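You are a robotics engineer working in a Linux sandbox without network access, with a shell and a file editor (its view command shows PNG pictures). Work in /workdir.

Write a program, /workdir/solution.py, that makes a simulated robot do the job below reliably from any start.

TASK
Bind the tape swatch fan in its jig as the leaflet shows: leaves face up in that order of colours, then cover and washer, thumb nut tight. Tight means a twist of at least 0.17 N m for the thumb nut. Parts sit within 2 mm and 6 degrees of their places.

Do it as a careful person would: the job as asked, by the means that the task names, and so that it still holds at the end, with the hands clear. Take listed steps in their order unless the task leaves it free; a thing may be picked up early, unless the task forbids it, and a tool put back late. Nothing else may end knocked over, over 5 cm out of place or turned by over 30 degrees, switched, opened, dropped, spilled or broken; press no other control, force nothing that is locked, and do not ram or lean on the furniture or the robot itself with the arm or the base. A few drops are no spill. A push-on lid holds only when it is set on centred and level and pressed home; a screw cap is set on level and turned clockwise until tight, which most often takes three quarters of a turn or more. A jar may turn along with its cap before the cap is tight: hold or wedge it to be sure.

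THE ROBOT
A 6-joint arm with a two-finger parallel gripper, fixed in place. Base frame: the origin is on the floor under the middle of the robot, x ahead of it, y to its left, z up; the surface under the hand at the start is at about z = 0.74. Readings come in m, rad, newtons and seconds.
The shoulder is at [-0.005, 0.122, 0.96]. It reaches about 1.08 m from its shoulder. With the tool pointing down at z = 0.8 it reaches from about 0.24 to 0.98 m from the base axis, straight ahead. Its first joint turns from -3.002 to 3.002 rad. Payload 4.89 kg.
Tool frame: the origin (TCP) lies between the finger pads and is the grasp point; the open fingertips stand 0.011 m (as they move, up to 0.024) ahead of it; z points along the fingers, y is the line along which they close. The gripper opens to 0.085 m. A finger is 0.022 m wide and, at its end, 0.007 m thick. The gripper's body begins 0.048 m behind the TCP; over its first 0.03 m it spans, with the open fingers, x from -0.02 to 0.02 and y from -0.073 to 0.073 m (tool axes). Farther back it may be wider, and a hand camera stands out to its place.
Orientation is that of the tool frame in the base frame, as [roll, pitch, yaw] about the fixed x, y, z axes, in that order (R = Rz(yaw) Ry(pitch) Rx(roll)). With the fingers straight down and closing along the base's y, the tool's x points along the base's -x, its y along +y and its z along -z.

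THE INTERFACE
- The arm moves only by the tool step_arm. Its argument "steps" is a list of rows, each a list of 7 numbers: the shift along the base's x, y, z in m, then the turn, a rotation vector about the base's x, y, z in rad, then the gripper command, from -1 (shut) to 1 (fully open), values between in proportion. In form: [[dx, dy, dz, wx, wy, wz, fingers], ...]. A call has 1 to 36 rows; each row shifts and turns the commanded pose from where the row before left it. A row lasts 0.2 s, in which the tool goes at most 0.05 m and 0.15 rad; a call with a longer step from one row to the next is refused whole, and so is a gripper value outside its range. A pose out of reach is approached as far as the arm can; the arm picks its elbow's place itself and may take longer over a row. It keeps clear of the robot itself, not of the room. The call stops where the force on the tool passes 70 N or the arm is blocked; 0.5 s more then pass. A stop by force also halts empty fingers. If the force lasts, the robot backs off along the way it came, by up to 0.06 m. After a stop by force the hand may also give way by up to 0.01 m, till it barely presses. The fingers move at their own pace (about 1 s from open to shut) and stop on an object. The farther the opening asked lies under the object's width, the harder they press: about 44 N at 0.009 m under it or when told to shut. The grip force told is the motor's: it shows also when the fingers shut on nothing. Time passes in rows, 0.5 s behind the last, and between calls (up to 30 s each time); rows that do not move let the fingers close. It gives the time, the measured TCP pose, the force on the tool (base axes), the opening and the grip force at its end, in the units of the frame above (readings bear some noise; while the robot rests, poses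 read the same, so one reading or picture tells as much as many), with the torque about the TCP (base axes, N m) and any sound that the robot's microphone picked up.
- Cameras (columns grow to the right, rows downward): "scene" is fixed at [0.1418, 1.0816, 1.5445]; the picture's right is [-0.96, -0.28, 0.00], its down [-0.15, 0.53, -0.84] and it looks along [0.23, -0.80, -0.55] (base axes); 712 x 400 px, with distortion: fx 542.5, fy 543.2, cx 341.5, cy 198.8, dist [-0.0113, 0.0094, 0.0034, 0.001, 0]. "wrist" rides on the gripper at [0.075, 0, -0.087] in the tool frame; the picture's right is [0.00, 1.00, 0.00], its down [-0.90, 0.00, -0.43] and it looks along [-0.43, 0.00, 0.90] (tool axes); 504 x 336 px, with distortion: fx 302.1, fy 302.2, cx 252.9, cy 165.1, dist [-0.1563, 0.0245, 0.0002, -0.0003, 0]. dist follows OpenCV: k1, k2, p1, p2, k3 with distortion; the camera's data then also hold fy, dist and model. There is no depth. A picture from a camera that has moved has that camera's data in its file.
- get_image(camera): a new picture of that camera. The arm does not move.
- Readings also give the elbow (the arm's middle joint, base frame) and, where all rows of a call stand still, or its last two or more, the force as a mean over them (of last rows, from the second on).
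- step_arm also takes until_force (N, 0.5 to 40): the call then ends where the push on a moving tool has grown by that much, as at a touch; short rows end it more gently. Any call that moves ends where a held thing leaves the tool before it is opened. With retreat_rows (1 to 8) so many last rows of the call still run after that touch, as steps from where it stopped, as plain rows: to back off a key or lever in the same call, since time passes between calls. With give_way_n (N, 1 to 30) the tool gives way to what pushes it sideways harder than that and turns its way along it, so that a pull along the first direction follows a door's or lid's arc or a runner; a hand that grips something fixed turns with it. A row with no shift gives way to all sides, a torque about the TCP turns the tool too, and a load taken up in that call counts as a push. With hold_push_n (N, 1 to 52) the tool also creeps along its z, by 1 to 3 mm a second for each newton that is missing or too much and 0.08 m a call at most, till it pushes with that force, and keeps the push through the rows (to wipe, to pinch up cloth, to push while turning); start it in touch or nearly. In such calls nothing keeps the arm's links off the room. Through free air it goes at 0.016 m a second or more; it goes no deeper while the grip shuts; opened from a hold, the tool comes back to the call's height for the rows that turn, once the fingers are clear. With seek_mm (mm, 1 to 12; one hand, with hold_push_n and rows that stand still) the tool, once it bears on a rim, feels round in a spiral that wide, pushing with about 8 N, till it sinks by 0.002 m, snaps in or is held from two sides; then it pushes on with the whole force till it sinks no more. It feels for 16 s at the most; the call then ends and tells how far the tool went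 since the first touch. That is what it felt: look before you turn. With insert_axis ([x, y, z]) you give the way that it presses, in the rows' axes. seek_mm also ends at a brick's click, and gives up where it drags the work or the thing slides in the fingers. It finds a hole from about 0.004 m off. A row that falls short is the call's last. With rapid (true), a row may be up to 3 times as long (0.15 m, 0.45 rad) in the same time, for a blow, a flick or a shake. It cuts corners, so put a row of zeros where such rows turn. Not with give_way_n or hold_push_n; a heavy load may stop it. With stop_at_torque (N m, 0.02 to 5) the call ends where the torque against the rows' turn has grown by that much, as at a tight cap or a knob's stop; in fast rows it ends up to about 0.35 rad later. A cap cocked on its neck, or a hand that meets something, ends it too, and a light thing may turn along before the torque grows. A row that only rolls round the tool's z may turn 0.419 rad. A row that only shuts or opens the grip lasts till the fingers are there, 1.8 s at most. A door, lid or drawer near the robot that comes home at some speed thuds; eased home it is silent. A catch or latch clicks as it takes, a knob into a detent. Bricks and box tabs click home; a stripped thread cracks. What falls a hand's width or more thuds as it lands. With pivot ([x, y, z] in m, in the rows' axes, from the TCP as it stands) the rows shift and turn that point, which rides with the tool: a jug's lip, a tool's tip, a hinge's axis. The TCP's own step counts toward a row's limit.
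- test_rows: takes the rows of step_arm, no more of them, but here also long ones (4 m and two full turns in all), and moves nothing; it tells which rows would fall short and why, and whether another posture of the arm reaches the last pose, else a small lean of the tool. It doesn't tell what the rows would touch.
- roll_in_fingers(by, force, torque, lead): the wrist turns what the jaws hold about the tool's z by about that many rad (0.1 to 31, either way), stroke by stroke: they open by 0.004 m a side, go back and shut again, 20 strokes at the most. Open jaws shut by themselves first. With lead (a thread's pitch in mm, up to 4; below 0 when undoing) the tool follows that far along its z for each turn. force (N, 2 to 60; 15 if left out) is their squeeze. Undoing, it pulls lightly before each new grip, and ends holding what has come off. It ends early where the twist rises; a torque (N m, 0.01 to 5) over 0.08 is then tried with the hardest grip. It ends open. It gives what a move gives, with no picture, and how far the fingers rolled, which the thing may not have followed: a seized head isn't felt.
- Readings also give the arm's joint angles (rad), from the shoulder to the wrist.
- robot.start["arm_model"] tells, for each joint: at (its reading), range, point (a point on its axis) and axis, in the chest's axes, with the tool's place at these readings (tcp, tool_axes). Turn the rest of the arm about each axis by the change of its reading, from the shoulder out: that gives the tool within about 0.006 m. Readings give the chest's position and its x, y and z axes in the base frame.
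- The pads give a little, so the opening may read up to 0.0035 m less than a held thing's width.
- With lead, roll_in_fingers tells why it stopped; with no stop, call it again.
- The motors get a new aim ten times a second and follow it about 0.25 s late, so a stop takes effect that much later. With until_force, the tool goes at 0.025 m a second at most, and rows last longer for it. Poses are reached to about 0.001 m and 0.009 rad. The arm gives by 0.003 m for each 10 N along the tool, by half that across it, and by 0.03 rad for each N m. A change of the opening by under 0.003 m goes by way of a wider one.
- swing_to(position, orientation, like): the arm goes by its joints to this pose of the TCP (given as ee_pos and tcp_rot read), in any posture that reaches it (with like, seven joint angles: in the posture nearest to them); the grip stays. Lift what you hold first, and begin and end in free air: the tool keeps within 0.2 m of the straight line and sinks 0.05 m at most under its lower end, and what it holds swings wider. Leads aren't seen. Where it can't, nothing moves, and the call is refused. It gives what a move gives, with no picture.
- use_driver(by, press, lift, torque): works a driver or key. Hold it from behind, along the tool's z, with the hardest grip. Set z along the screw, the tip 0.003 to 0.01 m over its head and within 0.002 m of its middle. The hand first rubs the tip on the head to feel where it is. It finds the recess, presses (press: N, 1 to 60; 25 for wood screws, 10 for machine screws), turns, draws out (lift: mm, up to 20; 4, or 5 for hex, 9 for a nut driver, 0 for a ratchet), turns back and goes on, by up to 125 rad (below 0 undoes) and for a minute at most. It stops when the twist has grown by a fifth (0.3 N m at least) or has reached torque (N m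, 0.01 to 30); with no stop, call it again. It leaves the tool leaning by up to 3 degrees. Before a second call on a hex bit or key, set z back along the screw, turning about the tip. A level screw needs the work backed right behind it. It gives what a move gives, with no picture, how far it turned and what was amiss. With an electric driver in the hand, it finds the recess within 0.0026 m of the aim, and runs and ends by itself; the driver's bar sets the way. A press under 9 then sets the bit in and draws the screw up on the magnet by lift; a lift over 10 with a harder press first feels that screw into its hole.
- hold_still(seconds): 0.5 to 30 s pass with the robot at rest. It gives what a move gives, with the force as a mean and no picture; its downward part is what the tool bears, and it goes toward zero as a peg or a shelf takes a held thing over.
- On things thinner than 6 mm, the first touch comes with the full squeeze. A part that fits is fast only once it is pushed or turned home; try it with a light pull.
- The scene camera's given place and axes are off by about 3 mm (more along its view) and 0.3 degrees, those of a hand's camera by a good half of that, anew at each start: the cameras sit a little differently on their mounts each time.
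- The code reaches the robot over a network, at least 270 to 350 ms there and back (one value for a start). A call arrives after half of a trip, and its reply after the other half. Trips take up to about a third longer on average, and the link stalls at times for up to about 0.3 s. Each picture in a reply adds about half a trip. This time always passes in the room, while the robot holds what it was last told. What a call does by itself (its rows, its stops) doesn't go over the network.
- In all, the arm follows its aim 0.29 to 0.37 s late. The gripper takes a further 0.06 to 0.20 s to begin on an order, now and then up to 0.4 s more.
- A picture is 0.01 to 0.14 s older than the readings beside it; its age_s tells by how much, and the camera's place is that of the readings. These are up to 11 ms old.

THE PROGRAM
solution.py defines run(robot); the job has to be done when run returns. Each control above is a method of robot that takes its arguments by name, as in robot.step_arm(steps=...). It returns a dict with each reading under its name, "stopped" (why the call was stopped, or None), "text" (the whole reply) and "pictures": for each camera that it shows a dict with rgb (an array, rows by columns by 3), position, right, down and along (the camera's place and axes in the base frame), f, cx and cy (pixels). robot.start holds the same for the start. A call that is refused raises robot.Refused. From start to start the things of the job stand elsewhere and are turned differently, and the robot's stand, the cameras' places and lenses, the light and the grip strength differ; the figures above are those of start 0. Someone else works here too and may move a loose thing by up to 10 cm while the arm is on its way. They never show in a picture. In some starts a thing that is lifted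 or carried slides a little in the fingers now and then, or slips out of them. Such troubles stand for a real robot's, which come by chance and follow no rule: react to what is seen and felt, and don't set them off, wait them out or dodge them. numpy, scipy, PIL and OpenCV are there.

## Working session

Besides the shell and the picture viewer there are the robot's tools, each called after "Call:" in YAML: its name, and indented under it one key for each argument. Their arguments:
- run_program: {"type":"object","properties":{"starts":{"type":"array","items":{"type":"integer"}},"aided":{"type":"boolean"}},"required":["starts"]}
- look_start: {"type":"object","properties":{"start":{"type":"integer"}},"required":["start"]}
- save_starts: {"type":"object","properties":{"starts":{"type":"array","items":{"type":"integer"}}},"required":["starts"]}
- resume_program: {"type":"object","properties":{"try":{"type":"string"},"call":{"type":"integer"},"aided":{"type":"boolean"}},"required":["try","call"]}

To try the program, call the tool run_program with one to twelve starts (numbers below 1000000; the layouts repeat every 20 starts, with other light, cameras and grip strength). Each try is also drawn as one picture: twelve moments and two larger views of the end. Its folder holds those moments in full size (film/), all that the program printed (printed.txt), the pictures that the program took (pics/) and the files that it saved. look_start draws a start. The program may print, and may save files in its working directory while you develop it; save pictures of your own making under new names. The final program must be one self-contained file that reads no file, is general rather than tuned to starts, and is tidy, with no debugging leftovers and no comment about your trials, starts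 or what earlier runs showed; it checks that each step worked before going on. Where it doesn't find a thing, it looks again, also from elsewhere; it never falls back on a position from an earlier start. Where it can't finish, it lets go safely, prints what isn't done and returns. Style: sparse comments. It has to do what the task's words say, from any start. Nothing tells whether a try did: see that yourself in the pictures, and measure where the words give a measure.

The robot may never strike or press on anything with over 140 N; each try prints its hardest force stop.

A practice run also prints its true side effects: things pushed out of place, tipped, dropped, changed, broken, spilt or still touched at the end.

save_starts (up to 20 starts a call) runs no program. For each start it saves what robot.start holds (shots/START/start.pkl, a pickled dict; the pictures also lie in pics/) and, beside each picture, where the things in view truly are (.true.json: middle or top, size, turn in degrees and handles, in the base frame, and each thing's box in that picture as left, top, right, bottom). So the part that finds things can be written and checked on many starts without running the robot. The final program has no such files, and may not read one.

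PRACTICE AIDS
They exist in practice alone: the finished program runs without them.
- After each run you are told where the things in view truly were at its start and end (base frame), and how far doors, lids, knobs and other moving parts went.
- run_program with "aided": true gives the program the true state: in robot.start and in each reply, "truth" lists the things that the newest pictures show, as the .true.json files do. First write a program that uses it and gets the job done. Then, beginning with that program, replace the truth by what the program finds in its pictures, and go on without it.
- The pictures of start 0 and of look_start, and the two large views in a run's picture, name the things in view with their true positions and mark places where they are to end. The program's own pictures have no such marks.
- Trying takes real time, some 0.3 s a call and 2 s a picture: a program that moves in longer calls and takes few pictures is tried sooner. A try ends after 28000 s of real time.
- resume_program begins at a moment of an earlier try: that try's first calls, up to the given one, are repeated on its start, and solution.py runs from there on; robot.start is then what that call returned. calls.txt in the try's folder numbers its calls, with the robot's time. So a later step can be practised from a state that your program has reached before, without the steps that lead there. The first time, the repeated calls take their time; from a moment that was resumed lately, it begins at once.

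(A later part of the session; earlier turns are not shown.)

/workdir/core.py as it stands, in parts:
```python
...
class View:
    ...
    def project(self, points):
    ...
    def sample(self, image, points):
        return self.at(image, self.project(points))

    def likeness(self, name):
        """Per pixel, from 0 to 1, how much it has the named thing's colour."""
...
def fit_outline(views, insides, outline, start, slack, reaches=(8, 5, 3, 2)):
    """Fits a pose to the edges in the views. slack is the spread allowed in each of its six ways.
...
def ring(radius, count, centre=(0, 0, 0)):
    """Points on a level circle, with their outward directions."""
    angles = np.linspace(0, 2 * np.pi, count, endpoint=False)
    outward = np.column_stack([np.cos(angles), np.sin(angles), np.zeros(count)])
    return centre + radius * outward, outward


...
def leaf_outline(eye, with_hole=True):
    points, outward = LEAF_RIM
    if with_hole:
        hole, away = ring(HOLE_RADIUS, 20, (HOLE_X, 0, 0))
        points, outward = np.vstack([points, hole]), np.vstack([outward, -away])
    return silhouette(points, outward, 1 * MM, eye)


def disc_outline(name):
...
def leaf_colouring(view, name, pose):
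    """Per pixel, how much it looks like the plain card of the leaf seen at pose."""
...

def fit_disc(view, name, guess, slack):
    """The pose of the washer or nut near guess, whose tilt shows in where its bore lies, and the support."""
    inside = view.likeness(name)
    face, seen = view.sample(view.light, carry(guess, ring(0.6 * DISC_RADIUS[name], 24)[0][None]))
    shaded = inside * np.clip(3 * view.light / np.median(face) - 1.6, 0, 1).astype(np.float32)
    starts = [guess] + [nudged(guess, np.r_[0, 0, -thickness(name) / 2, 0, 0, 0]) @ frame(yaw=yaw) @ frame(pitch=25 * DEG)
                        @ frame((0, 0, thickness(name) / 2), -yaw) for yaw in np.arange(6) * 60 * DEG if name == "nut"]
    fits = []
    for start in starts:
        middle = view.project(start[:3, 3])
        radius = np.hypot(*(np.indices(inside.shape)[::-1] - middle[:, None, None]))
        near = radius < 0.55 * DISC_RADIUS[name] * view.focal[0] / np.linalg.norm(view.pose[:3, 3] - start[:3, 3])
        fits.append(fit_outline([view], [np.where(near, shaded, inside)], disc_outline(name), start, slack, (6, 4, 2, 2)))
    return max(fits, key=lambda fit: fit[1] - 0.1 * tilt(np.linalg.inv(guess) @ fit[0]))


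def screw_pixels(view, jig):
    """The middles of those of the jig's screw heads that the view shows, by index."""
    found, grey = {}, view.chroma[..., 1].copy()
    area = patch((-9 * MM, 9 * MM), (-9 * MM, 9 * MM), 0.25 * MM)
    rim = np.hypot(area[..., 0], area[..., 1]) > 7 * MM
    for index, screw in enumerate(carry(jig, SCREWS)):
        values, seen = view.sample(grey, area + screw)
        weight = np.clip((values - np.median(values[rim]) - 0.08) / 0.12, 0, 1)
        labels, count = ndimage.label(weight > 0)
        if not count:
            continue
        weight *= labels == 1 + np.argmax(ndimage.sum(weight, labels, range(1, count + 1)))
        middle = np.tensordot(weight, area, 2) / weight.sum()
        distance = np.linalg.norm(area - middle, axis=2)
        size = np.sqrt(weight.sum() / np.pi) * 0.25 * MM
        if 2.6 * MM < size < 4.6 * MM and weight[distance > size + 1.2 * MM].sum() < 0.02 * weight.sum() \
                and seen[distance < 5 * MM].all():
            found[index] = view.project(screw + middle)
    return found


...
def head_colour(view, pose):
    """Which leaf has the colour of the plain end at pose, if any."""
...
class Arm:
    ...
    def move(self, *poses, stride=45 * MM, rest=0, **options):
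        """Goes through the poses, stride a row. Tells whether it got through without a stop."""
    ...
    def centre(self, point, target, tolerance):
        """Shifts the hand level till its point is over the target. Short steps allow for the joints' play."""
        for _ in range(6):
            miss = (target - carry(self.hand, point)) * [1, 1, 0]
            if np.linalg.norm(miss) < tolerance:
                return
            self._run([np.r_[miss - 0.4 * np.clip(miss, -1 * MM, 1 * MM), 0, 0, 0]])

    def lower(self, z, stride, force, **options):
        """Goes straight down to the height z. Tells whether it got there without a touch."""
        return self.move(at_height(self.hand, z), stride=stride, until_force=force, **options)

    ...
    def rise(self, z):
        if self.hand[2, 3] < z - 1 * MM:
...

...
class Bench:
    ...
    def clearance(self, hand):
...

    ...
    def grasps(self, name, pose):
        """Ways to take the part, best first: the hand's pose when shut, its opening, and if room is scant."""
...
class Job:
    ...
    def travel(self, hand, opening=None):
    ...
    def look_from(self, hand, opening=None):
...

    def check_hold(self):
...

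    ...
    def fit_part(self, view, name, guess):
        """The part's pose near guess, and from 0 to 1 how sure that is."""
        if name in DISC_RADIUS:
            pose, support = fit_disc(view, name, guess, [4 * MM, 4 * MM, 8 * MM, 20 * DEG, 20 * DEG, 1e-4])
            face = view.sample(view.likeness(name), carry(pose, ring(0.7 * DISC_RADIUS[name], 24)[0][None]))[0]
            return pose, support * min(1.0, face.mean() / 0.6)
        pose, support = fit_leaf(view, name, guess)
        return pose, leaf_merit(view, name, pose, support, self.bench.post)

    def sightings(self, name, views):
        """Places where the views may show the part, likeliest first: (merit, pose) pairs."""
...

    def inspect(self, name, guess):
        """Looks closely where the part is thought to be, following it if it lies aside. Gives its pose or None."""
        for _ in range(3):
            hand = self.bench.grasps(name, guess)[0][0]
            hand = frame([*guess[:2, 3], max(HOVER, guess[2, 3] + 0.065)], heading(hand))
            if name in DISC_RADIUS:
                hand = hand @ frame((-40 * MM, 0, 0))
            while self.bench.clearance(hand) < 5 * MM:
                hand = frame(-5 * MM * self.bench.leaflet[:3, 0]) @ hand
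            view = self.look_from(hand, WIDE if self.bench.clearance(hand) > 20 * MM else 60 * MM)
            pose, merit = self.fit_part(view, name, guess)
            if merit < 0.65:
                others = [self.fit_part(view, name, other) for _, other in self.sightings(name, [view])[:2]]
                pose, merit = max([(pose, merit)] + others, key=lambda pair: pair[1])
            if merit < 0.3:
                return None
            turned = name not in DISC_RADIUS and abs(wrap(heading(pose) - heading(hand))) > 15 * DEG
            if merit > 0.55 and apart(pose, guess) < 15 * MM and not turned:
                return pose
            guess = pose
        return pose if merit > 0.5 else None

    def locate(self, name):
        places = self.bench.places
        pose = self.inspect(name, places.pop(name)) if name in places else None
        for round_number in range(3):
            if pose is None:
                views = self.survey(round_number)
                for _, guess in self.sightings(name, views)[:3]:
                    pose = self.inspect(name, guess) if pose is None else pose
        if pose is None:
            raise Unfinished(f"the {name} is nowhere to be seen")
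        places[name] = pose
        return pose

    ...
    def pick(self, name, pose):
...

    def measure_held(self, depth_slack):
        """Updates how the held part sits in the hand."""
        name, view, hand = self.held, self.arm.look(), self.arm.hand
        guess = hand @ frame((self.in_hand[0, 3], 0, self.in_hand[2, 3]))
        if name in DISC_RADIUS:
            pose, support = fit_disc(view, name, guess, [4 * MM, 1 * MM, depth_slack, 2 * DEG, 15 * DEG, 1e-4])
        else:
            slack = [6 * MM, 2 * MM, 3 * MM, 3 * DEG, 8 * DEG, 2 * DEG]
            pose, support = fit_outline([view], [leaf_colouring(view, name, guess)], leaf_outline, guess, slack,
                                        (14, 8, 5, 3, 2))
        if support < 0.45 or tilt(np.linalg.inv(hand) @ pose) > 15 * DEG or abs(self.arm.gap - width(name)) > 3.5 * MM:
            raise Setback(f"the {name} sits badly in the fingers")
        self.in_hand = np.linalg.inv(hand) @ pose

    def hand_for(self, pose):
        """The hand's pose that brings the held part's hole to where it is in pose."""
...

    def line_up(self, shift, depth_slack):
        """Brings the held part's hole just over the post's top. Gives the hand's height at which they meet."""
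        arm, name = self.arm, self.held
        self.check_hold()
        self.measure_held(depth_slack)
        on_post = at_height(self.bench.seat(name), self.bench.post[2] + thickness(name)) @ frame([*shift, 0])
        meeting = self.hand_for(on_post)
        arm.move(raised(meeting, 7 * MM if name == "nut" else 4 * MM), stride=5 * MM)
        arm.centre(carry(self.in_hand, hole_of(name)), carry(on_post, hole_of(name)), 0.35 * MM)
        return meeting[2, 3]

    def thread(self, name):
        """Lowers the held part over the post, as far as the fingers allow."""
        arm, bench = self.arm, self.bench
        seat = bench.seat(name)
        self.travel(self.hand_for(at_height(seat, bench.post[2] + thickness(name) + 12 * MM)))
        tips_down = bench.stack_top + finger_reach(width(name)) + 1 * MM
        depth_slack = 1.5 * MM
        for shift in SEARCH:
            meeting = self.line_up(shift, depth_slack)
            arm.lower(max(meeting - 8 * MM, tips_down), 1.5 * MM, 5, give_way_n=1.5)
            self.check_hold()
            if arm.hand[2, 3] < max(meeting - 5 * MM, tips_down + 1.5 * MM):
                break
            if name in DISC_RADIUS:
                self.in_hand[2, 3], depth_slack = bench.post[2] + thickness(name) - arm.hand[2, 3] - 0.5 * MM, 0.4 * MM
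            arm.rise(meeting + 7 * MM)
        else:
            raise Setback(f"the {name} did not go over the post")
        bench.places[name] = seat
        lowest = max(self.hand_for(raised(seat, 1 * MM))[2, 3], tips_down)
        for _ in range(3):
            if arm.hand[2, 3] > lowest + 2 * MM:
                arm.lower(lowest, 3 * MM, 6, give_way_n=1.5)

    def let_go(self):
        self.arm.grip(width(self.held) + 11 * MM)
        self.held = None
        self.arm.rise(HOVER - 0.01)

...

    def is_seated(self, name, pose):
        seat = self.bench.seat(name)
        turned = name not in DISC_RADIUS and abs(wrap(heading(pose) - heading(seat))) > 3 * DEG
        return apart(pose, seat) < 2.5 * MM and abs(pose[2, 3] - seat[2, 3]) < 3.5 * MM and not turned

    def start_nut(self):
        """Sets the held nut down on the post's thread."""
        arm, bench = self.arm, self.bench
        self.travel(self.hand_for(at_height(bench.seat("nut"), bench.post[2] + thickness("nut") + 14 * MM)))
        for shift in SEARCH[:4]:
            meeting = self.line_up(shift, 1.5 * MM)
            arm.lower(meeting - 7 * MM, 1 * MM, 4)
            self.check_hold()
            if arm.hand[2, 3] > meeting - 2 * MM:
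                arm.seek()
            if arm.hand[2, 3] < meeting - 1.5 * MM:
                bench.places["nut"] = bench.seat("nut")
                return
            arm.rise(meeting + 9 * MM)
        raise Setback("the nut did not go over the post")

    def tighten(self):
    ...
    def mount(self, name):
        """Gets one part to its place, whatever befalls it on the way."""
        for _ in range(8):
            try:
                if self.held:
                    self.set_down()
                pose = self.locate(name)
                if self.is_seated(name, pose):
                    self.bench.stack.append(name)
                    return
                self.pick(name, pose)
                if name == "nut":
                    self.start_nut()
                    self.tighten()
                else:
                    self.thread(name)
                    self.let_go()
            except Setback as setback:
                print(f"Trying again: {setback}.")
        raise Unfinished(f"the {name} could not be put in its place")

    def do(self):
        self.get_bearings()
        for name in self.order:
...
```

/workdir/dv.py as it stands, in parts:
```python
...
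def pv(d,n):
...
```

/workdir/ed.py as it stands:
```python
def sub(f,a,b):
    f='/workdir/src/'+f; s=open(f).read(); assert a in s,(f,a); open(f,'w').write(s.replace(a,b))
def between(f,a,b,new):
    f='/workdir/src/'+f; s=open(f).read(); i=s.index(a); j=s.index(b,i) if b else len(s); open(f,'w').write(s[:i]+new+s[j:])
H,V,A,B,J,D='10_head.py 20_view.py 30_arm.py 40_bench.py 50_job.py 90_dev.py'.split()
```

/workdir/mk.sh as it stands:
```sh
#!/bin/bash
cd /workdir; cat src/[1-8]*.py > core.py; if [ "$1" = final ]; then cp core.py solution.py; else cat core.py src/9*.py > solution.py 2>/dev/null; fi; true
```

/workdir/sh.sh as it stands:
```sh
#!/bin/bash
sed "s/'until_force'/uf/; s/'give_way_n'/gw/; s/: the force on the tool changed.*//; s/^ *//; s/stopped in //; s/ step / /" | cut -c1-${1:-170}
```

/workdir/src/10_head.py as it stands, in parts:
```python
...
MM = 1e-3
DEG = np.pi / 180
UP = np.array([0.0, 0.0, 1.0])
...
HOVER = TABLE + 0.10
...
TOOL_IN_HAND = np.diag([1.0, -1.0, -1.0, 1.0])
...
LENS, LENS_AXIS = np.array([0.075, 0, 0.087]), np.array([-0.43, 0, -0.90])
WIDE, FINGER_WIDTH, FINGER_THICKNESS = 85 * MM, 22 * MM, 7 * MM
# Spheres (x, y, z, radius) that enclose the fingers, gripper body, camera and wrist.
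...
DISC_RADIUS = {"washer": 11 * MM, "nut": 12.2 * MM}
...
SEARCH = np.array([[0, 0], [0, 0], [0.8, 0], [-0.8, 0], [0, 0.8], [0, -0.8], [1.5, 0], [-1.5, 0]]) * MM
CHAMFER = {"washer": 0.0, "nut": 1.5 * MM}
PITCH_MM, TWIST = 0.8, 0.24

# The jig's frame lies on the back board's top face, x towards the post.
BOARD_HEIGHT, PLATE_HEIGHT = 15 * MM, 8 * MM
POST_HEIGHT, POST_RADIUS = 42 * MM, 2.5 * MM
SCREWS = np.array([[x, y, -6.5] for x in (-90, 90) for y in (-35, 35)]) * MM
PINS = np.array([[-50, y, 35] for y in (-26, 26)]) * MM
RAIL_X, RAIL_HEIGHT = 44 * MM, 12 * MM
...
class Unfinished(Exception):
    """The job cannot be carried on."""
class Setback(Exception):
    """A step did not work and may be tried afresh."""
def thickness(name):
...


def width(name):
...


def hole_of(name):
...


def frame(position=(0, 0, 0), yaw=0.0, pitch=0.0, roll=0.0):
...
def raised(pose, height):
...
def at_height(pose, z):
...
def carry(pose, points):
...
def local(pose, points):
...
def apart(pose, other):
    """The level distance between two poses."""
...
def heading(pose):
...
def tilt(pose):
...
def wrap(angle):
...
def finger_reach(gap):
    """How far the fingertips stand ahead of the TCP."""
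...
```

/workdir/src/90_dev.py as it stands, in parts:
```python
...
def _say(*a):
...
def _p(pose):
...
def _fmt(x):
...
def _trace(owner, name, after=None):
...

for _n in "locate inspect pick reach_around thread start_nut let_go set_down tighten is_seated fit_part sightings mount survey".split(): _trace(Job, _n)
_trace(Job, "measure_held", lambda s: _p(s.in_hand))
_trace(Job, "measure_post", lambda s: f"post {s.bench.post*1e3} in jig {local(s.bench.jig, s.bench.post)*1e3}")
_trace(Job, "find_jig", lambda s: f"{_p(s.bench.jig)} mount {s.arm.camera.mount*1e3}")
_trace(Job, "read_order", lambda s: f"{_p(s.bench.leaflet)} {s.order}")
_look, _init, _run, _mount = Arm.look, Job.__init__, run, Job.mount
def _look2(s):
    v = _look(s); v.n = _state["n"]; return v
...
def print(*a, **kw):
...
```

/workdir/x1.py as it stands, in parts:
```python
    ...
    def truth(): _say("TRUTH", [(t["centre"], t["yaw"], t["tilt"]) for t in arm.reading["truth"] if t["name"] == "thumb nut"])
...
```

View /workdir/v/a.png

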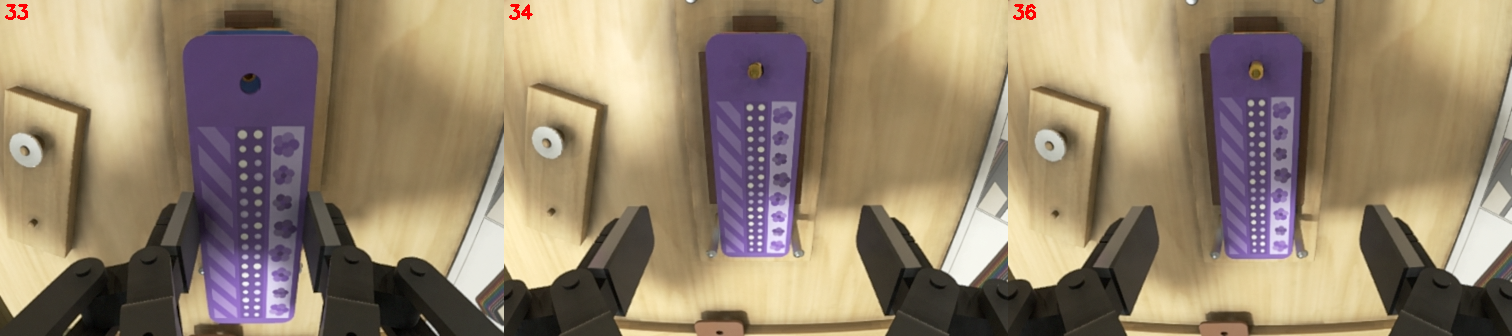

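```bash
cd /workdir && cat > e2.py <<'E'
from ed import *
sub(H,'BOARD_HEIGHT, PLATE_HEIGHT = 15 * MM, 8 * MM','BOARD_HEIGHT, PLATE_HEIGHT = 14.3 * MM, 8 * MM')
sub(H,'POST_HEIGHT, POST_RADIUS = 42 * MM','POST_HEIGHT, POST_RADIUS = 42.7 * MM')
sub(H,'[[x, y, -6.5] for','[[x, y, -5.8] for')
sub(H,'[[-50, y, 35] for','[[-50, y, 35.7] for')
between(V,'def fit_disc','def screw_pixels','''def disc_colouring(view, name, pose):
    """Per pixel, how much it looks like the washer or nut seen at pose; its bore is darker than its face."""
    inside, radius = view.likeness(name), DISC_RADIUS[name]
    face = np.median(view.sample(view.light, carry(pose, ring(0.6 * radius, 24)[0][None]))[0])
    off_middle = np.hypot(*(np.indices(inside.shape)[::-1] - view.project(pose[:3, 3])[:, None, None]))
    near = off_middle < 0.55 * radius * view.focal[0] / np.linalg.norm(view.pose[:3, 3] - pose[:3, 3])
    return np.where(near, inside * np.clip(3 * view.light / face - 1.6, 0, 1), inside).astype(np.float32)


def fit_disc(views, name, guess, slack):
    """The pose of the washer or nut near guess, and the fit's support. The nut is also tried leaning."""
    half, starts = thickness(name) / 2 * UP, [guess]
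    if name == "nut" and slack[4] > 5 * DEG:
        starts += [guess @ frame(-half, yaw) @ frame(pitch=25 * DEG) @ frame(half, -yaw) for yaw in np.arange(6) * 60 * DEG]
    fits = [fit_outline(views, [disc_colouring(view, name, start) for view in views], disc_outline(name),
                        start, slack, (6, 4, 2, 2)) for start in starts]
    return max(fits, key=lambda fit: fit[1] - 0.1 * tilt(np.linalg.inv(guess) @ fit[0]))


def face_share(view, name, pose):
    """How much of a disc's face at pose has its colour."""
    return view.sample(view.likeness(name), carry(pose, ring(0.7 * DISC_RADIUS[name], 24)[0][None]))[0].mean()


def lies_at(view, name, pose):
    """Whether the view shows the part's colour and outline at just that pose."""
    slack = [0.7 * MM, 0.7 * MM, 0.4 * MM, 0.3 * DEG, 0.2 * DEG, 0.7 * DEG]
    if name in DISC_RADIUS:
        return fit_disc([view], name, pose, slack)[1] > 0.4 and face_share(view, name, pose) > 0.4
    _, support = fit_outline([view], [leaf_colouring(view, name, pose)], lambda eye: leaf_outline(eye, False),
                             pose, slack, (3, 2))
    return support > 0.45 and head_colour(view, pose) == name


''')
sub(H,'PITCH_MM, TWIST','DISC_SLACK = [4 * MM, 4 * MM, 8 * MM, 20 * DEG, 20 * DEG, 1e-4]\nPITCH_MM, TWIST')
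between(J,'            pose, support = fit_disc(view, name, guess, [4 * MM, 4 * MM, 8','        pose, support = fit_leaf','''            pose, support = fit_disc([view], name, guess, DISC_SLACK)
            return pose, support * min(1.0, face_share(view, name, pose) / 0.6)
''')
between(J,'    def inspect','    def locate','''    def look_at(self, name, pose, yaw):
        """A close view of the part from above, clear of the fingers."""
        hand = frame([*pose[:2, 3], max(HOVER, pose[2, 3] + 0.065)], yaw)
        if name in DISC_RADIUS:
            hand = hand @ frame((-40 * MM, 0, 0))
        while self.bench.clearance(hand) < 5 * MM:
            hand = frame(-5 * MM * self.bench.leaflet[:3, 0]) @ hand
        return self.look_from(hand, WIDE if self.bench.clearance(hand) > 20 * MM else 60 * MM)

    def inspect(self, name, guess):
        """Looks closely where the part is thought to be, following it if it lies aside. Gives its pose or None."""
        for _ in range(3):
            yaw = heading(self.bench.grasps(name, guess)[0][0])
            view = self.look_at(name, guess, yaw)
            pose, merit = self.fit_part(view, name, guess)
            if merit < 0.65:
                others = [self.fit_part(view, name, other) for _, other in self.sightings(name, [view])[:2]]
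                pose, merit = max([(pose, merit)] + others, key=lambda pair: pair[1])
            if merit < 0.3:
                return None
            turned = name not in DISC_RADIUS and abs(wrap(heading(pose) - yaw)) > 15 * DEG
            if merit > 0.55 and apart(pose, guess) < 15 * MM and not turned:
                break
            guess = pose
        if merit < 0.5:
            return None
        if name in DISC_RADIUS:
            aside = max((self.arm.hand @ frame((0, y * MM, 0)) for y in (-50, 50)), key=self.bench.clearance)
            pose, _ = fit_disc([view, self.look_from(aside)], name, frame(pose[:3, 3]), DISC_SLACK)
        return pose

''')
sub(J,'pose, support = fit_disc(view, name, guess, [4 * MM, 1 * MM','pose, support = fit_disc([view], name, guess, [4 * MM, 1 * MM')
between(J,'    def line_up','    def let_go','''    def line_up(self, shift, depth_slack):
        """Brings the held part's hole just over the post's top. Gives the hand's height at which they meet."""
        arm, name = self.arm, self.held
        on_post = at_height(self.bench.seat(name), self.bench.post[2] + thickness(name)) @ frame([*shift, 0])
        aside = 60 * MM if name == "washer" else 0.0  # in the fingers' shade it only shows against the table
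        self.travel(self.hand_for(on_post @ frame((0, aside, 13 * MM))))
        self.measure_held(depth_slack)
        meeting = self.hand_for(on_post)
        way = [raised(meeting, 13 * MM)] * (aside > 0) + [raised(meeting, 7 * MM if name == "nut" else 4 * MM)]
        arm.move(*way, stride=8 * MM)
        arm.centre(carry(self.in_hand, hole_of(name)), carry(on_post, hole_of(name)), 0.35 * MM)
        return meeting[2, 3]

    def thread(self, name):
        """Lowers the held part over the post, as far as the fingers allow."""
        arm, bench = self.arm, self.bench
        seat = bench.seat(name)
        tips_down = bench.stack_top + finger_reach(width(name)) + 1.5 * MM
        for shift in SEARCH:
            meeting = self.line_up(shift, 1.5 * MM)
            arm.lower(max(meeting - 8 * MM, tips_down), 1.5 * MM, 5, give_way_n=1.5)
            self.check_hold()
            if arm.hand[2, 3] < max(meeting - 5 * MM, tips_down + 1.5 * MM):
                break
        else:
            raise Setback(f"the {name} did not go over the post")
        bench.places[name] = seat
        lowest = max(self.hand_for(raised(seat, 1.5 * MM))[2, 3], tips_down)
        for _ in range(3):
            if arm.hand[2, 3] > lowest + 2 * MM:
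                arm.lower(lowest, 3 * MM, 6, give_way_n=1.5)

''')
sub(J,'def line_up(self, shift, depth_slack)','def line_up(self, shift)')
sub(J,'self.line_up(shift, 1.5 * MM)','self.line_up(shift)')
sub(J,'measure_held(depth_slack)','measure_held()')
sub(J,'measure_held(self, depth_slack)','measure_held(self)')
sub(J,'1 * MM, depth_slack,','1 * MM, 1.5 * MM,')
sub(J,'''        self.travel(self.hand_for(at_height(bench.seat("nut"), bench.post[2] + thickness("nut") + 14 * MM)))
''','')
sub(J,'''            arm.rise(meeting + 9 * MM)
''','')
between(J,'    def is_seated','    def start_nut','''    def feel_height(self, pose):
        """The height at which the fingertips, astride the post if need be, touch what lies at pose."""
        reach = finger_reach(PROBE_GAP)
        self.travel(at_height(pose, max(HOVER - 0.01, pose[2, 3] + reach + 15 * MM)), PROBE_GAP)
        self.arm.move(raised(pose, reach + 15 * MM), stride=8 * MM, until_force=4)
        self.arm.centre((0, 0, 0), pose[:3, 3], 1 * MM)
        self.arm.lower(pose[2, 3] + reach - 4 * MM, 1.5 * MM, 4)
        return self.arm.hand[2, 3] - reach

    def is_seated(self, name):
        """Whether the part is seen in its place and the stack has grown by just its thickness."""
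        seat = self.bench.seat(name)
        return lies_at(self.look_at(name, seat, heading(seat)), name, seat) \\
            and abs(self.feel_height(seat) - seat[2, 3]) < 1.7 * MM

''')
sub(H,'WIDE, FINGER_WIDTH, FINGER_THICKNESS = 85 * MM, 22 * MM, 7 * MM','WIDE, PROBE_GAP, FINGER_WIDTH, FINGER_THICKNESS = 85 * MM, 12 * MM, 22 * MM, 7 * MM')
between(J,'                pose = self.locate(name)\n                if self.is_seated','            except Setback','''                pose = self.locate(name)
                if apart(pose, self.bench.seat(name)) < 4 * MM and self.is_seated(name):
                    break
                self.pick(name, pose)
                if name == "nut":
                    self.start_nut()
                    self.tighten()
                else:
                    self.thread(name)
                    self.let_go()
                if self.is_seated(name):
                    break
''')
sub(J,'''        raise Unfinished(f"the {name} could not be put in its place")
''','''        else:
            raise Unfinished(f"the {name} could not be put in its place")
        self.bench.stack.append(name)
''')
sub(D,'tighten is_seated','tighten is_seated feel_height')
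sub(D,'_trace(Job, "measure_held", lambda s: _p(s.in_hand))','''_trace(Job, "measure_held", lambda s: _p(s.in_hand))
_fd = fit_disc
def fit_disc(views, name, guess, slack):
    out = _fd(views, name, guess, slack)
    if slack is not DISC_SLACK or len(views) > 1: _say("  < fit_disc", name, len(views), _fmt(out))
    return out''')
E
python3 e2.py && ./mk.sh && python3 -c "import solution" && rm -f log.txt; cat > t9.py <<'E'
from t10 import *
d='runs/017_start30'
v=pv(d,49); s=frame((0.5577,0.009,0.7873),np.pi/2)
print(fit_disc([v],'washer',s,[0.7 * MM, 0.7 * MM, 0.4 * MM, 0.3 * DEG, 0.2 * DEG, 0.7 * DEG])[1],face_share(v,'washer',s))
v=pv(d,46)
print(fit_disc([v],'washer',s,[0.7 * MM, 0.7 * MM, 0.4 * MM, 0.3 * DEG, 0.2 * DEG, 0.7 * DEG])[1],face_share(v,'washer',s))
E
python3 t9.py
```

```text
0.5568687438964843 0.8770357
0.1486005147298177 0.81473094
```

```bash
cd /workdir && cat > e3.py <<'E'
from ed import *
between(V,'def disc_colouring','def fit_disc','''def disc_colouring(view, name, pose):
    """Per pixel, how much it looks like the disc seen at pose. What is darker is not, save the nut's wall."""
    inside, radius = view.likeness(name), DISC_RADIUS[name]
    face = np.median(view.sample(view.light, carry(pose, ring(0.6 * radius, 24)[0][None]))[0])
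    off_middle = np.hypot(*(np.indices(inside.shape)[::-1] - view.project(pose[:3, 3])[:, None, None]))
    off_middle *= np.linalg.norm(view.pose[:3, 3] - pose[:3, 3]) / view.focal[0]
    wall = (off_middle > 0.55 * radius) & (name == "nut")
    return np.where(wall, inside, inside * np.clip(3 * view.light / face - 1.6, 0, 1)).astype(np.float32)


''')
E
cat > t9.py <<'E'
from t10 import *
def P(p): r=Rotation.from_matrix(p[:3,:3]).as_euler('xyz',degrees=True); return np.r_[p[:3,3]*1e3,r[:2]].round(1)
d='runs/017_start30'; T=[0.7 * MM, 0.7 * MM, 0.4 * MM, 0.3 * DEG, 0.2 * DEG, 0.7 * DEG]
s=frame((0.5577,0.009,0.7873),np.pi/2)
print([fit_disc([pv(d,n)],'washer',s,T)[1] for n in (49,46)])
for d,n in (('runs/017_start30',47),('runs/017_start31',48),('runs/012_start20',68),('runs/017_start31',50)):
    v=pv(d,n); c=v.truth['washer']['centre'] if v.truth else (0.401,0.031,0.763); p,su=fit_disc([v],'washer',frame(np.array(c)+0.001),DISC_SLACK); print(c,P(p),round(su,2))
for d,n in (('runs/017_start30',48),('runs/017_start31',49)):
    v=pv(d,n); h=v.tool@TOOL_IN_HAND; p,su=fit_disc([v],'washer',h@frame((0,0,-0.018)),[4 * MM, 1 * MM, 1.5*MM, 2 * DEG, 15 * DEG, 1e-4]); print(P(np.linalg.inv(h)@p),round(su,2))
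E
python3 t9.py; python3 e3.py; ./mk.sh; python3 t9.py
```

```text
[np.float64(0.5568687438964843), np.float64(0.1486005147298177)]
[0.422, -0.055, 0.763] [422.  -54.9 764.4  -3.4  -0.9] 1.0
[0.394, -0.065, 0.763] [394.4 -64.8 761.8 -12.   -2.9] 0.92
(0.401, 0.031, 0.763) [399.9  30.7 765.9  -1.7  -0.6] 1.0
[0.558, -0.095, 0.786] [557.7 -96.2 782.9 -11.2   5.6] 0.79
[ -1.8   1.1 -17.9   0.4   7.9] 0.69
[  0.3   0.6 -18.1  -0.   16.4] 0.74
[np.float64(0.8444444444444444), np.float64(0.1486005147298177)]
[0.422, -0.055, 0.763] [422.  -54.9 764.4  -3.4  -0.9] 1.0
[0.394, -0.065, 0.763] [394.4 -64.8 761.8 -12.   -2.9] 0.92
(0.401, 0.031, 0.763) [399.9  30.7 765.9  -1.7  -0.6] 1.0
[0.558, -0.095, 0.786] [557.7 -96.3 782.9  -9.3   2.7] 0.82
[ -1.7   1.1 -17.8   0.3   7.6] 0.74
[  0.3   0.6 -18.1  -0.1  16.4] 0.74
```

```bash
cd /workdir && cat > t9.py <<'E'
from t10 import *
for d,n in (('runs/017_start30',48),('runs/017_start31',49)):
    v=pv(d,n); h=v.tool@TOOL_IN_HAND; t=v.truth['washer']; print(t, local(h,t['centre'])*1e3)
E
python3 t9.py
```

```text
{'name': 'nylon washer', 'centre': [0.556, 0.008, 0.81], 'size': [0.022, 0.022, 0.002], 'yaw': 112.0, 'tilt': 1, 'foot_top_z': [0.809, 0.812]} [ -1.2    0.36 -19.  ]
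{'name': 'nylon washer', 'centre': [0.557, -0.04, 0.81], 'size': [0.022, 0.022, 0.002], 'yaw': 100.0, 'tilt': 0, 'foot_top_z': [0.808, 0.811]} [  0.54   0.13 -19.5 ]
```

Call:
run_program:
  starts: [30,31,25]
  aided: true

```text
start 30: the program ran to its end; ended at 908 s after 420 calls; force stops 0; side effects: none; picture: runs/018_start30/film.png
truly, at the start (base frame, m): swatch leaf middle [0.604, -0.285, 0.753], turned -86.0 degrees; swatch leaf middle [0.465, 0.221, 0.753], turned -95.0 degrees; swatch leaf middle [0.677, -0.274, 0.753], turned -82.0 degrees; swatch leaf middle [0.538, 0.218, 0.753], turned -97.0 degrees; swatch leaf middle [0.387, -0.309, 0.753], turned -84.0 degrees; swatch leaf middle [0.611, 0.215, 0.753], turned -93.0 degrees; swatch leaf middle [0.459, -0.298, 0.753], turned -86.0 degrees; swatch leaf middle [0.393, 0.233, 0.753], turned -95.0 degrees; swatch leaf middle [0.532, -0.296, 0.753], turned -82.0 degrees; front cover middle [0.684, 0.202, 0.754], turned -95.0 degrees; nylon washer middle [0.422, -0.055, 0.763], turned 114.0 degrees; thumb nut middle [0.436, 0.081, 0.746], turned -3.0 degrees; drying rest middle [0.538, 0.213, 0.746], turned -95.0 degrees; back board middle [0.558, -0.045, 0.772], turned -90.0 degrees; peg block middle [0.435, -0.085, 0.753], turned -66.0 degrees; leaflet middle [0.834, -0.038, 0.873], turned -90.0 degrees
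truly, at the end (base frame, m): swatch leaf middle [0.558, -0.045, 0.756], turned -89.0 degrees; swatch leaf middle [0.558, -0.045, 0.759], turned -89.0 degrees; swatch leaf middle [0.558, -0.046, 0.762], turned -90.0 degrees; swatch leaf middle [0.558, -0.045, 0.765], turned -89.0 degrees; swatch leaf middle [0.558, -0.045, 0.768], turned -89.0 degrees; swatch leaf middle [0.558, -0.045, 0.771], turned -89.0 degrees; swatch leaf middle [0.558, -0.046, 0.774], turned -90.0 degrees; swatch leaf middle [0.558, -0.045, 0.777], turned -89.0 degrees; swatch leaf middle [0.558, -0.045, 0.78], turned -90.0 degrees; front cover middle [0.558, -0.045, 0.784], turned -89.0 degrees; thumb nut middle [0.558, 0.009, 0.794], turned -23.0 degrees; back board middle [0.558, -0.045, 0.772], turned -90.0 degrees; peg block middle [0.435, -0.085, 0.753], turned -66.0 degrees; drying rest middle [0.538, 0.213, 0.746], turned -95.0 degrees; leaflet middle [0.834, -0.038, 0.873], turned -90.0 degrees; drying rest middle [0.532, -0.298, 0.746], turned -84.0 degrees
The swatch fan is bound.
clock 908.0 real 1844 calls 420 pictures 60

start 31: the program ran to its end; ended at 851 s after 379 calls; force stops 0; side effects: none; picture: runs/018_start31/film.png
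truly, at the start (base frame, m): swatch leaf middle [0.587, -0.378, 0.753], turned -116.0 degrees; swatch leaf middle [0.432, 0.119, 0.753], turned -91.0 degrees; swatch leaf middle [0.655, -0.405, 0.753], turned -112.0 degrees; swatch leaf middle [0.505, 0.121, 0.753], turned -93.0 degrees; swatch leaf middle [0.387, -0.289, 0.753], turned -114.0 degrees; swatch leaf middle [0.578, 0.123, 0.753], turned -89.0 degrees; swatch leaf middle [0.455, -0.316, 0.753], turned -116.0 degrees; swatch leaf middle [0.359, 0.125, 0.753], turned -91.0 degrees; swatch leaf middle [0.519, -0.351, 0.753], turned -112.0 degrees; front cover middle [0.651, 0.117, 0.754], turned -91.0 degrees; nylon washer middle [0.394, -0.065, 0.763], turned 100.0 degrees; thumb nut middle [0.473, -0.005, 0.746], turned 17.0 degrees; drying rest middle [0.505, 0.116, 0.746], turned -91.0 degrees; back board middle [0.558, -0.095, 0.772], turned -90.0 degrees; peg block middle [0.4, -0.096, 0.753], turned -80.0 degrees
truly, at the end (base frame, m): swatch leaf middle [0.559, -0.096, 0.756], turned -90.0 degrees; swatch leaf middle [0.558, -0.095, 0.759], turned -90.0 degrees; swatch leaf middle [0.558, -0.096, 0.762], turned -90.0 degrees; swatch leaf middle [0.558, -0.096, 0.765], turned -90.0 degrees; swatch leaf middle [0.559, -0.096, 0.768], turned -90.0 degrees; swatch leaf middle [0.559, -0.095, 0.771], turned -90.0 degrees; swatch leaf middle [0.558, -0.096, 0.774], turned -90.0 degrees; swatch leaf middle [0.559, -0.095, 0.777], turned -90.0 degrees; swatch leaf middle [0.558, -0.095, 0.78], turned -90.0 degrees; front cover middle [0.558, -0.095, 0.784], turned -90.0 degrees; thumb nut middle [0.558, -0.041, 0.794], turned 3.0 degrees; back board middle [0.558, -0.095, 0.772], turned -90.0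 degrees; drying rest middle [0.505, 0.116, 0.746], turned -91.0 degrees; peg block middle [0.4, -0.096, 0.753], turned -80.0 degrees; leaflet middle [0.824, -0.167, 0.873], turned -89.0 degrees; drying rest middle [0.519, -0.353, 0.746], turned -114.0 degrees
Trying again: the fingers missed the nut.
The swatch fan is bound.
clock 850.4 real 1718 calls 379 pictures 60

start 25: the program ran to its end; ended at 1002 s after 511 calls; force stops 0; side effects: none; picture: runs/018_start25/film.png
truly, at the start (base frame, m): swatch leaf middle [0.637, -0.298, 0.753], turned -86.0 degrees; swatch leaf middle [0.614, 0.153, 0.753], turned -82.0 degrees; swatch leaf middle [0.71, -0.288, 0.753], turned -82.0 degrees; swatch leaf middle [0.685, 0.167, 0.753], turned -84.0 degrees; swatch leaf middle [0.419, -0.32, 0.753], turned -84.0 degrees; swatch leaf middle [0.757, 0.181, 0.753], turned -80.0 degrees; swatch leaf middle [0.492, -0.31, 0.753], turned -86.0 degrees; swatch leaf middle [0.541, 0.149, 0.753], turned -82.0 degrees; swatch leaf middle [0.565, -0.309, 0.753], turned -82.0 degrees; front cover middle [0.83, 0.185, 0.754], turned -82.0 degrees; nylon washer middle [0.494, 0.005, 0.763], turned 91.0 degrees; thumb nut middle [0.618, 0.01, 0.752], turned -111.0 degrees; drying rest middle [0.565, -0.311, 0.746], turned -84.0 degrees; back board middle [0.608, -0.095, 0.772], turned -90.0 degrees; peg block middle [0.495, -0.027, 0.753], turned -89.0 degrees
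truly, at the end (base frame, m): swatch leaf middle [0.608, -0.096, 0.756], turned -89.0 degrees; swatch leaf middle [0.608, -0.096, 0.759], turned -89.0 degrees; swatch leaf middle [0.608, -0.096, 0.762], turned -89.0 degrees; swatch leaf middle [0.608, -0.096, 0.765], turned -89.0 degrees; swatch leaf middle [0.608, -0.096, 0.768], turned -89.0 degrees; swatch leaf middle [0.608, -0.096, 0.771], turned -89.0 degrees; swatch leaf middle [0.608, -0.096, 0.774], turned -89.0 degrees; swatch leaf middle [0.608, -0.095, 0.777], turned -89.0 degrees; swatch leaf middle [0.608, -0.095, 0.78], turned -89.0 degrees; front cover middle [0.608, -0.096, 0.784], turned -89.0 degrees; thumb nut middle [0.608, -0.041, 0.794], turned -128.0 degrees; back board middle [0.608, -0.095, 0.772], turned -90.0 degrees; peg block middle [0.494, -0.028, 0.753], turned -89.0 degrees; drying rest middle [0.686, 0.162, 0.746], turned -82.0 degrees; drying rest middle [0.565, -0.311, 0.746], turned -84.0 degrees; leaflet middle [0.886, -0.172, 0.873], turned -90.0 degrees
Trying again: the fingers missed the brown.
Trying again: the nut sits badly in the fingers.
The swatch fan is bound.
clock 1002.0 real 2049 calls 511 pictures 68
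```

```bash
cd /workdir; grep -A300 "> start_nut" runs/018_start30/log.txt | grep -v "picture" | ./sh.sh 230 | head -60
```

```text
> start_nut
#386 t694.2 n7  (555.6,10.5,838.2 y90.1 p0.0 r0.1) F[0.0, -0.6, -1.1] T[-0.03, -0.01, -0.01] gap24.5  
> measure_held
< fit_disc nut 1 [(554.6,10.9,822.7 y90.2 p3.6 r0.7), 0.8265]
< measure_held = None (0.4,1.0,-15.5 y0.2 p3.6 r0.6)
#388 t696.4 n1  (557.4,8.4,830.3 y90.1 p0.1 r-0.1) F[0.3, -1.0, -1.0] T[-0.01, 0.01, 0.02] gap24.5  
#389 t697.5 n1  (557.5,8.4,830.3 y90.1 p0.1 r-0.2) F[-0.4, -0.1, 0.1] T[-0.04, 0.01, -0.02] gap24.5  
#390 t698.7 n1  (558.0,9.3,830.2 y90.1 p0.1 r-0.2) F[-0.1, 0.1, -0.3] T[0.01, 0.0, -0.03] gap24.5  
#391 t699.9 n1  (557.2,9.9,830.4 y90.1 p0.1 r-0.2) F[0.5, 0.2, 0.5] T[0.0, -0.01, 0.01] gap24.5  
#392 t701.1 n1  (558.2,9.3,830.1 y90.1 p0.1 r-0.2) F[-0.4, 0.3, -1.1] T[-0.02, -0.01, 0.01] gap24.5  
#393 t702.2 n1  (558.2,9.4,830.2 y90.1 p0.1 r-0.2) F[-0.4, 0.6, -0.7] T[0.04, -0.02, 0.0] gap24.5  
#394 t703.3 n1  (557.2,9.9,829.9 y90.1 p0.1 r-0.2) F[1.1, 0.5, -0.6] T[0.01, -0.01, 0.01] gap24.5  
#395 t706.4 n13 {uf: 4} (557.1,9.5,822.5 y90.1 p0.1 r-0.2) F[-0.3, 1.0, 0.6] T[0.01, 0.02, 0.02] gap24.5 STOP row 11
> tighten
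#396 t757.7 roll n0 {'by': 12, 'force': 15, 'torque': 0.24, 'lead': 0.8} (557.0,8.8,822.3 y122.5 p0.5 r-0.4) F[-1.0, 0.2, 0.4] T[0.02, 0.01, 0.0] gap37.5  {'fingers rolled': 12.008, 'strokes': 5}
TEXT []
TRUTH [([0.558, 0.009, 0.798], 29.0, 0)]
#397 t759.0 n1  (557.2,9.9,821.2 y122.5 p0.5 r-0.4) F[0.1, -0.9, -0.1] T[-0.03, -0.02, -0.01] gap37.5  
#398 t760.2 n1  (557.1,8.7,822.4 y122.5 p0.5 r-0.5) F[-0.6, -0.4, 0.0] T[-0.01, -0.01, -0.02] gap37.5  
#399 t761.3 n1  (557.2,8.8,822.3 y122.5 p0.5 r-0.4) F[0.1, -0.1, 1.0] T[0.03, -0.01, 0.0] gap37.5  
#400 t762.4 n1  (557.2,8.8,822.3 y122.5 p0.5 r-0.4) F[-0.5, 0.1, -0.5] T[-0.01, 0.01, -0.01] gap37.5  
#401 t763.6 n1  (556.0,9.3,821.3 y122.5 p0.5 r-0.4) F[-0.5, 1.0, 0.5] T[0.0, -0.01, -0.03] gap37.5  
#402 t764.7 n1  (556.1,9.2,821.3 y122.5 p0.5 r-0.4) F[-0.2, -0.7, 0.2] T[0.01, 0.03, -0.02] gap37.5  
#403 t766.8 n5 {uf: 4} (556.7,9.1,813.7 y122.5 p0.5 r-0.4) F[0.1, 1.3, -0.2] T[0.03, 0.01, 0.02] gap37.5  
#404 t818.8 roll n0 {'by': 12, 'force': 15, 'torque': 0.24, 'lead': 0.8} (557.4,9.3,813.4 y154.6 p0.5 r0.1) F[-0.3, -1.1, -0.3] T[0.01, 0.0, -0.01] gap37.5  {'fingers rolled': 12.008, 'strokes': 6}
TEXT []
TRUTH [([0.557, 0.009, 0.796], 62.0, 0)]
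#405 t820.0 n1  (556.3,9.7,813.1 y154.6 p0.5 r0.1) F[-0.4, 0.5, 0.2] T[-0.03, -0.03, -0.01] gap37.5  
#406 t821.2 n1  (556.9,8.2,813.3 y154.6 p0.4 r0.1) F[-0.2, 0.7, -0.4] T[-0.01, 0.04, 0.02] gap37.5  
#407 t822.4 n1  (557.6,9.4,812.3 y154.6 p0.4 r0.1) F[0.1, 0.6, -0.3] T[0.01, 0.02, 0.03] gap37.5  
#408 t823.6 n1  (556.3,9.7,812.4 y154.6 p0.5 r0.1) F[0.0, 0.5, 0.5] T[0.0, 0.01, -0.03] gap37.5  
#409 t824.8 n1  (556.4,9.6,812.4 y154.6 p0.4 r0.1) F[-0.8, -0.2, -0.3] T[-0.01, -0.03, -0.01] gap37.5  
#410 t826.0 n1 {uf: 4} (557.0,8.4,813.2 y154.6 p0.4 r0.1) F[-0.3, -0.7, 0.3] T[-0.05, 0.0, 0.0] gap37.5  
#411 t878.0 roll n0 {'by': 12, 'force': 15, 'torque': 0.24, 'lead': 0.8} (556.6,9.4,813.1 y-173.0 p0.7 r1.1) F[0.4, 0.0, 0.4] T[0.03, 0.0, 0.0] gap37.5  {'fingers rolled': 12.008, 'strokes': 6}
TEXT []
TRUTH [([0.557, 0.009, 0.794], 94.0, 0)]
#412 t879.1 n1 {uf: 4} (556.6,9.4,813.1 y-173.0 p0.7 r1.1) F[0.7, 0.2, 0.2] T[0.0, -0.02, 0.0] gap37.5  
#413 t895.9 roll n0 {'by': 12, 'force': 15, 'torque': 0.24, 'lead': 0.8} (558.4,9.5,813.1 y112.7 p1.4 r-0.1) F[0.5, -0.7, -0.3] T[0.0, -0.01, -0.01] gap37.1 STOP the twist at the wrist rose to the torque asked for {'fingers rolled
TEXT ['stopped: the twist at the wrist rose to the torque asked for']
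TRUTH [([0.558, 0.009, 0.794], -23.0, 0)]
#414 t897.4 n2  (556.6,8.9,840.1 y112.7 p1.4 r-0.2) F[0.0, 0.9, 0.3] T[-0.01, 0.0, -0.02] gap37.1  
#415 t899.3 n5  (556.9,-30.4,864.2 y90.1 p0.1 r-0.2) F[0.9, 0.6, -0.1] T[-0.01, 0.01, 0.03] gap85.4  
< fit_disc nut 1 [(556.7,8.3,799.5 y90.0 p0.0 r-0.0), 0.6427]
> feel_height (556.6,9.2,799.3 y90.0 p0.0 r0.0)
#417 t902.0 n3  (556.5,9.3,839.1 y89.7 p-0.3 r0.3) F[0.3, 0.6, 0.7] T[0.0, -0.01, 0.02] gap12.7  
#418 t903.2 n1 {uf: 4} (557.5,8.9,837.2 y90.2 p0.0 r-0.2) F[0.3, -0.2, 0.0] T[-0.02, 0.03, 0.0] gap12.7  
#419 t906.5 n12 {uf: 4} (557.8,9.7,823.8 y90.2 p0.0 r-0.1) F[0.1, 0.5, 1.9] T[-0.01, 0.0, -0.02] gap12.7 STOP row 12
< feel_height = 0.7998 
< is_seated nut = True 
PRINT The swatch fan is bound.
#420 t908.0 n3  (557.6,9.7,880.8 y90.2 p0.4 r-0.1) F[0.7, -0.6, 0.5] T[-0.03, 0.01, 0.01] gap12.7  
```

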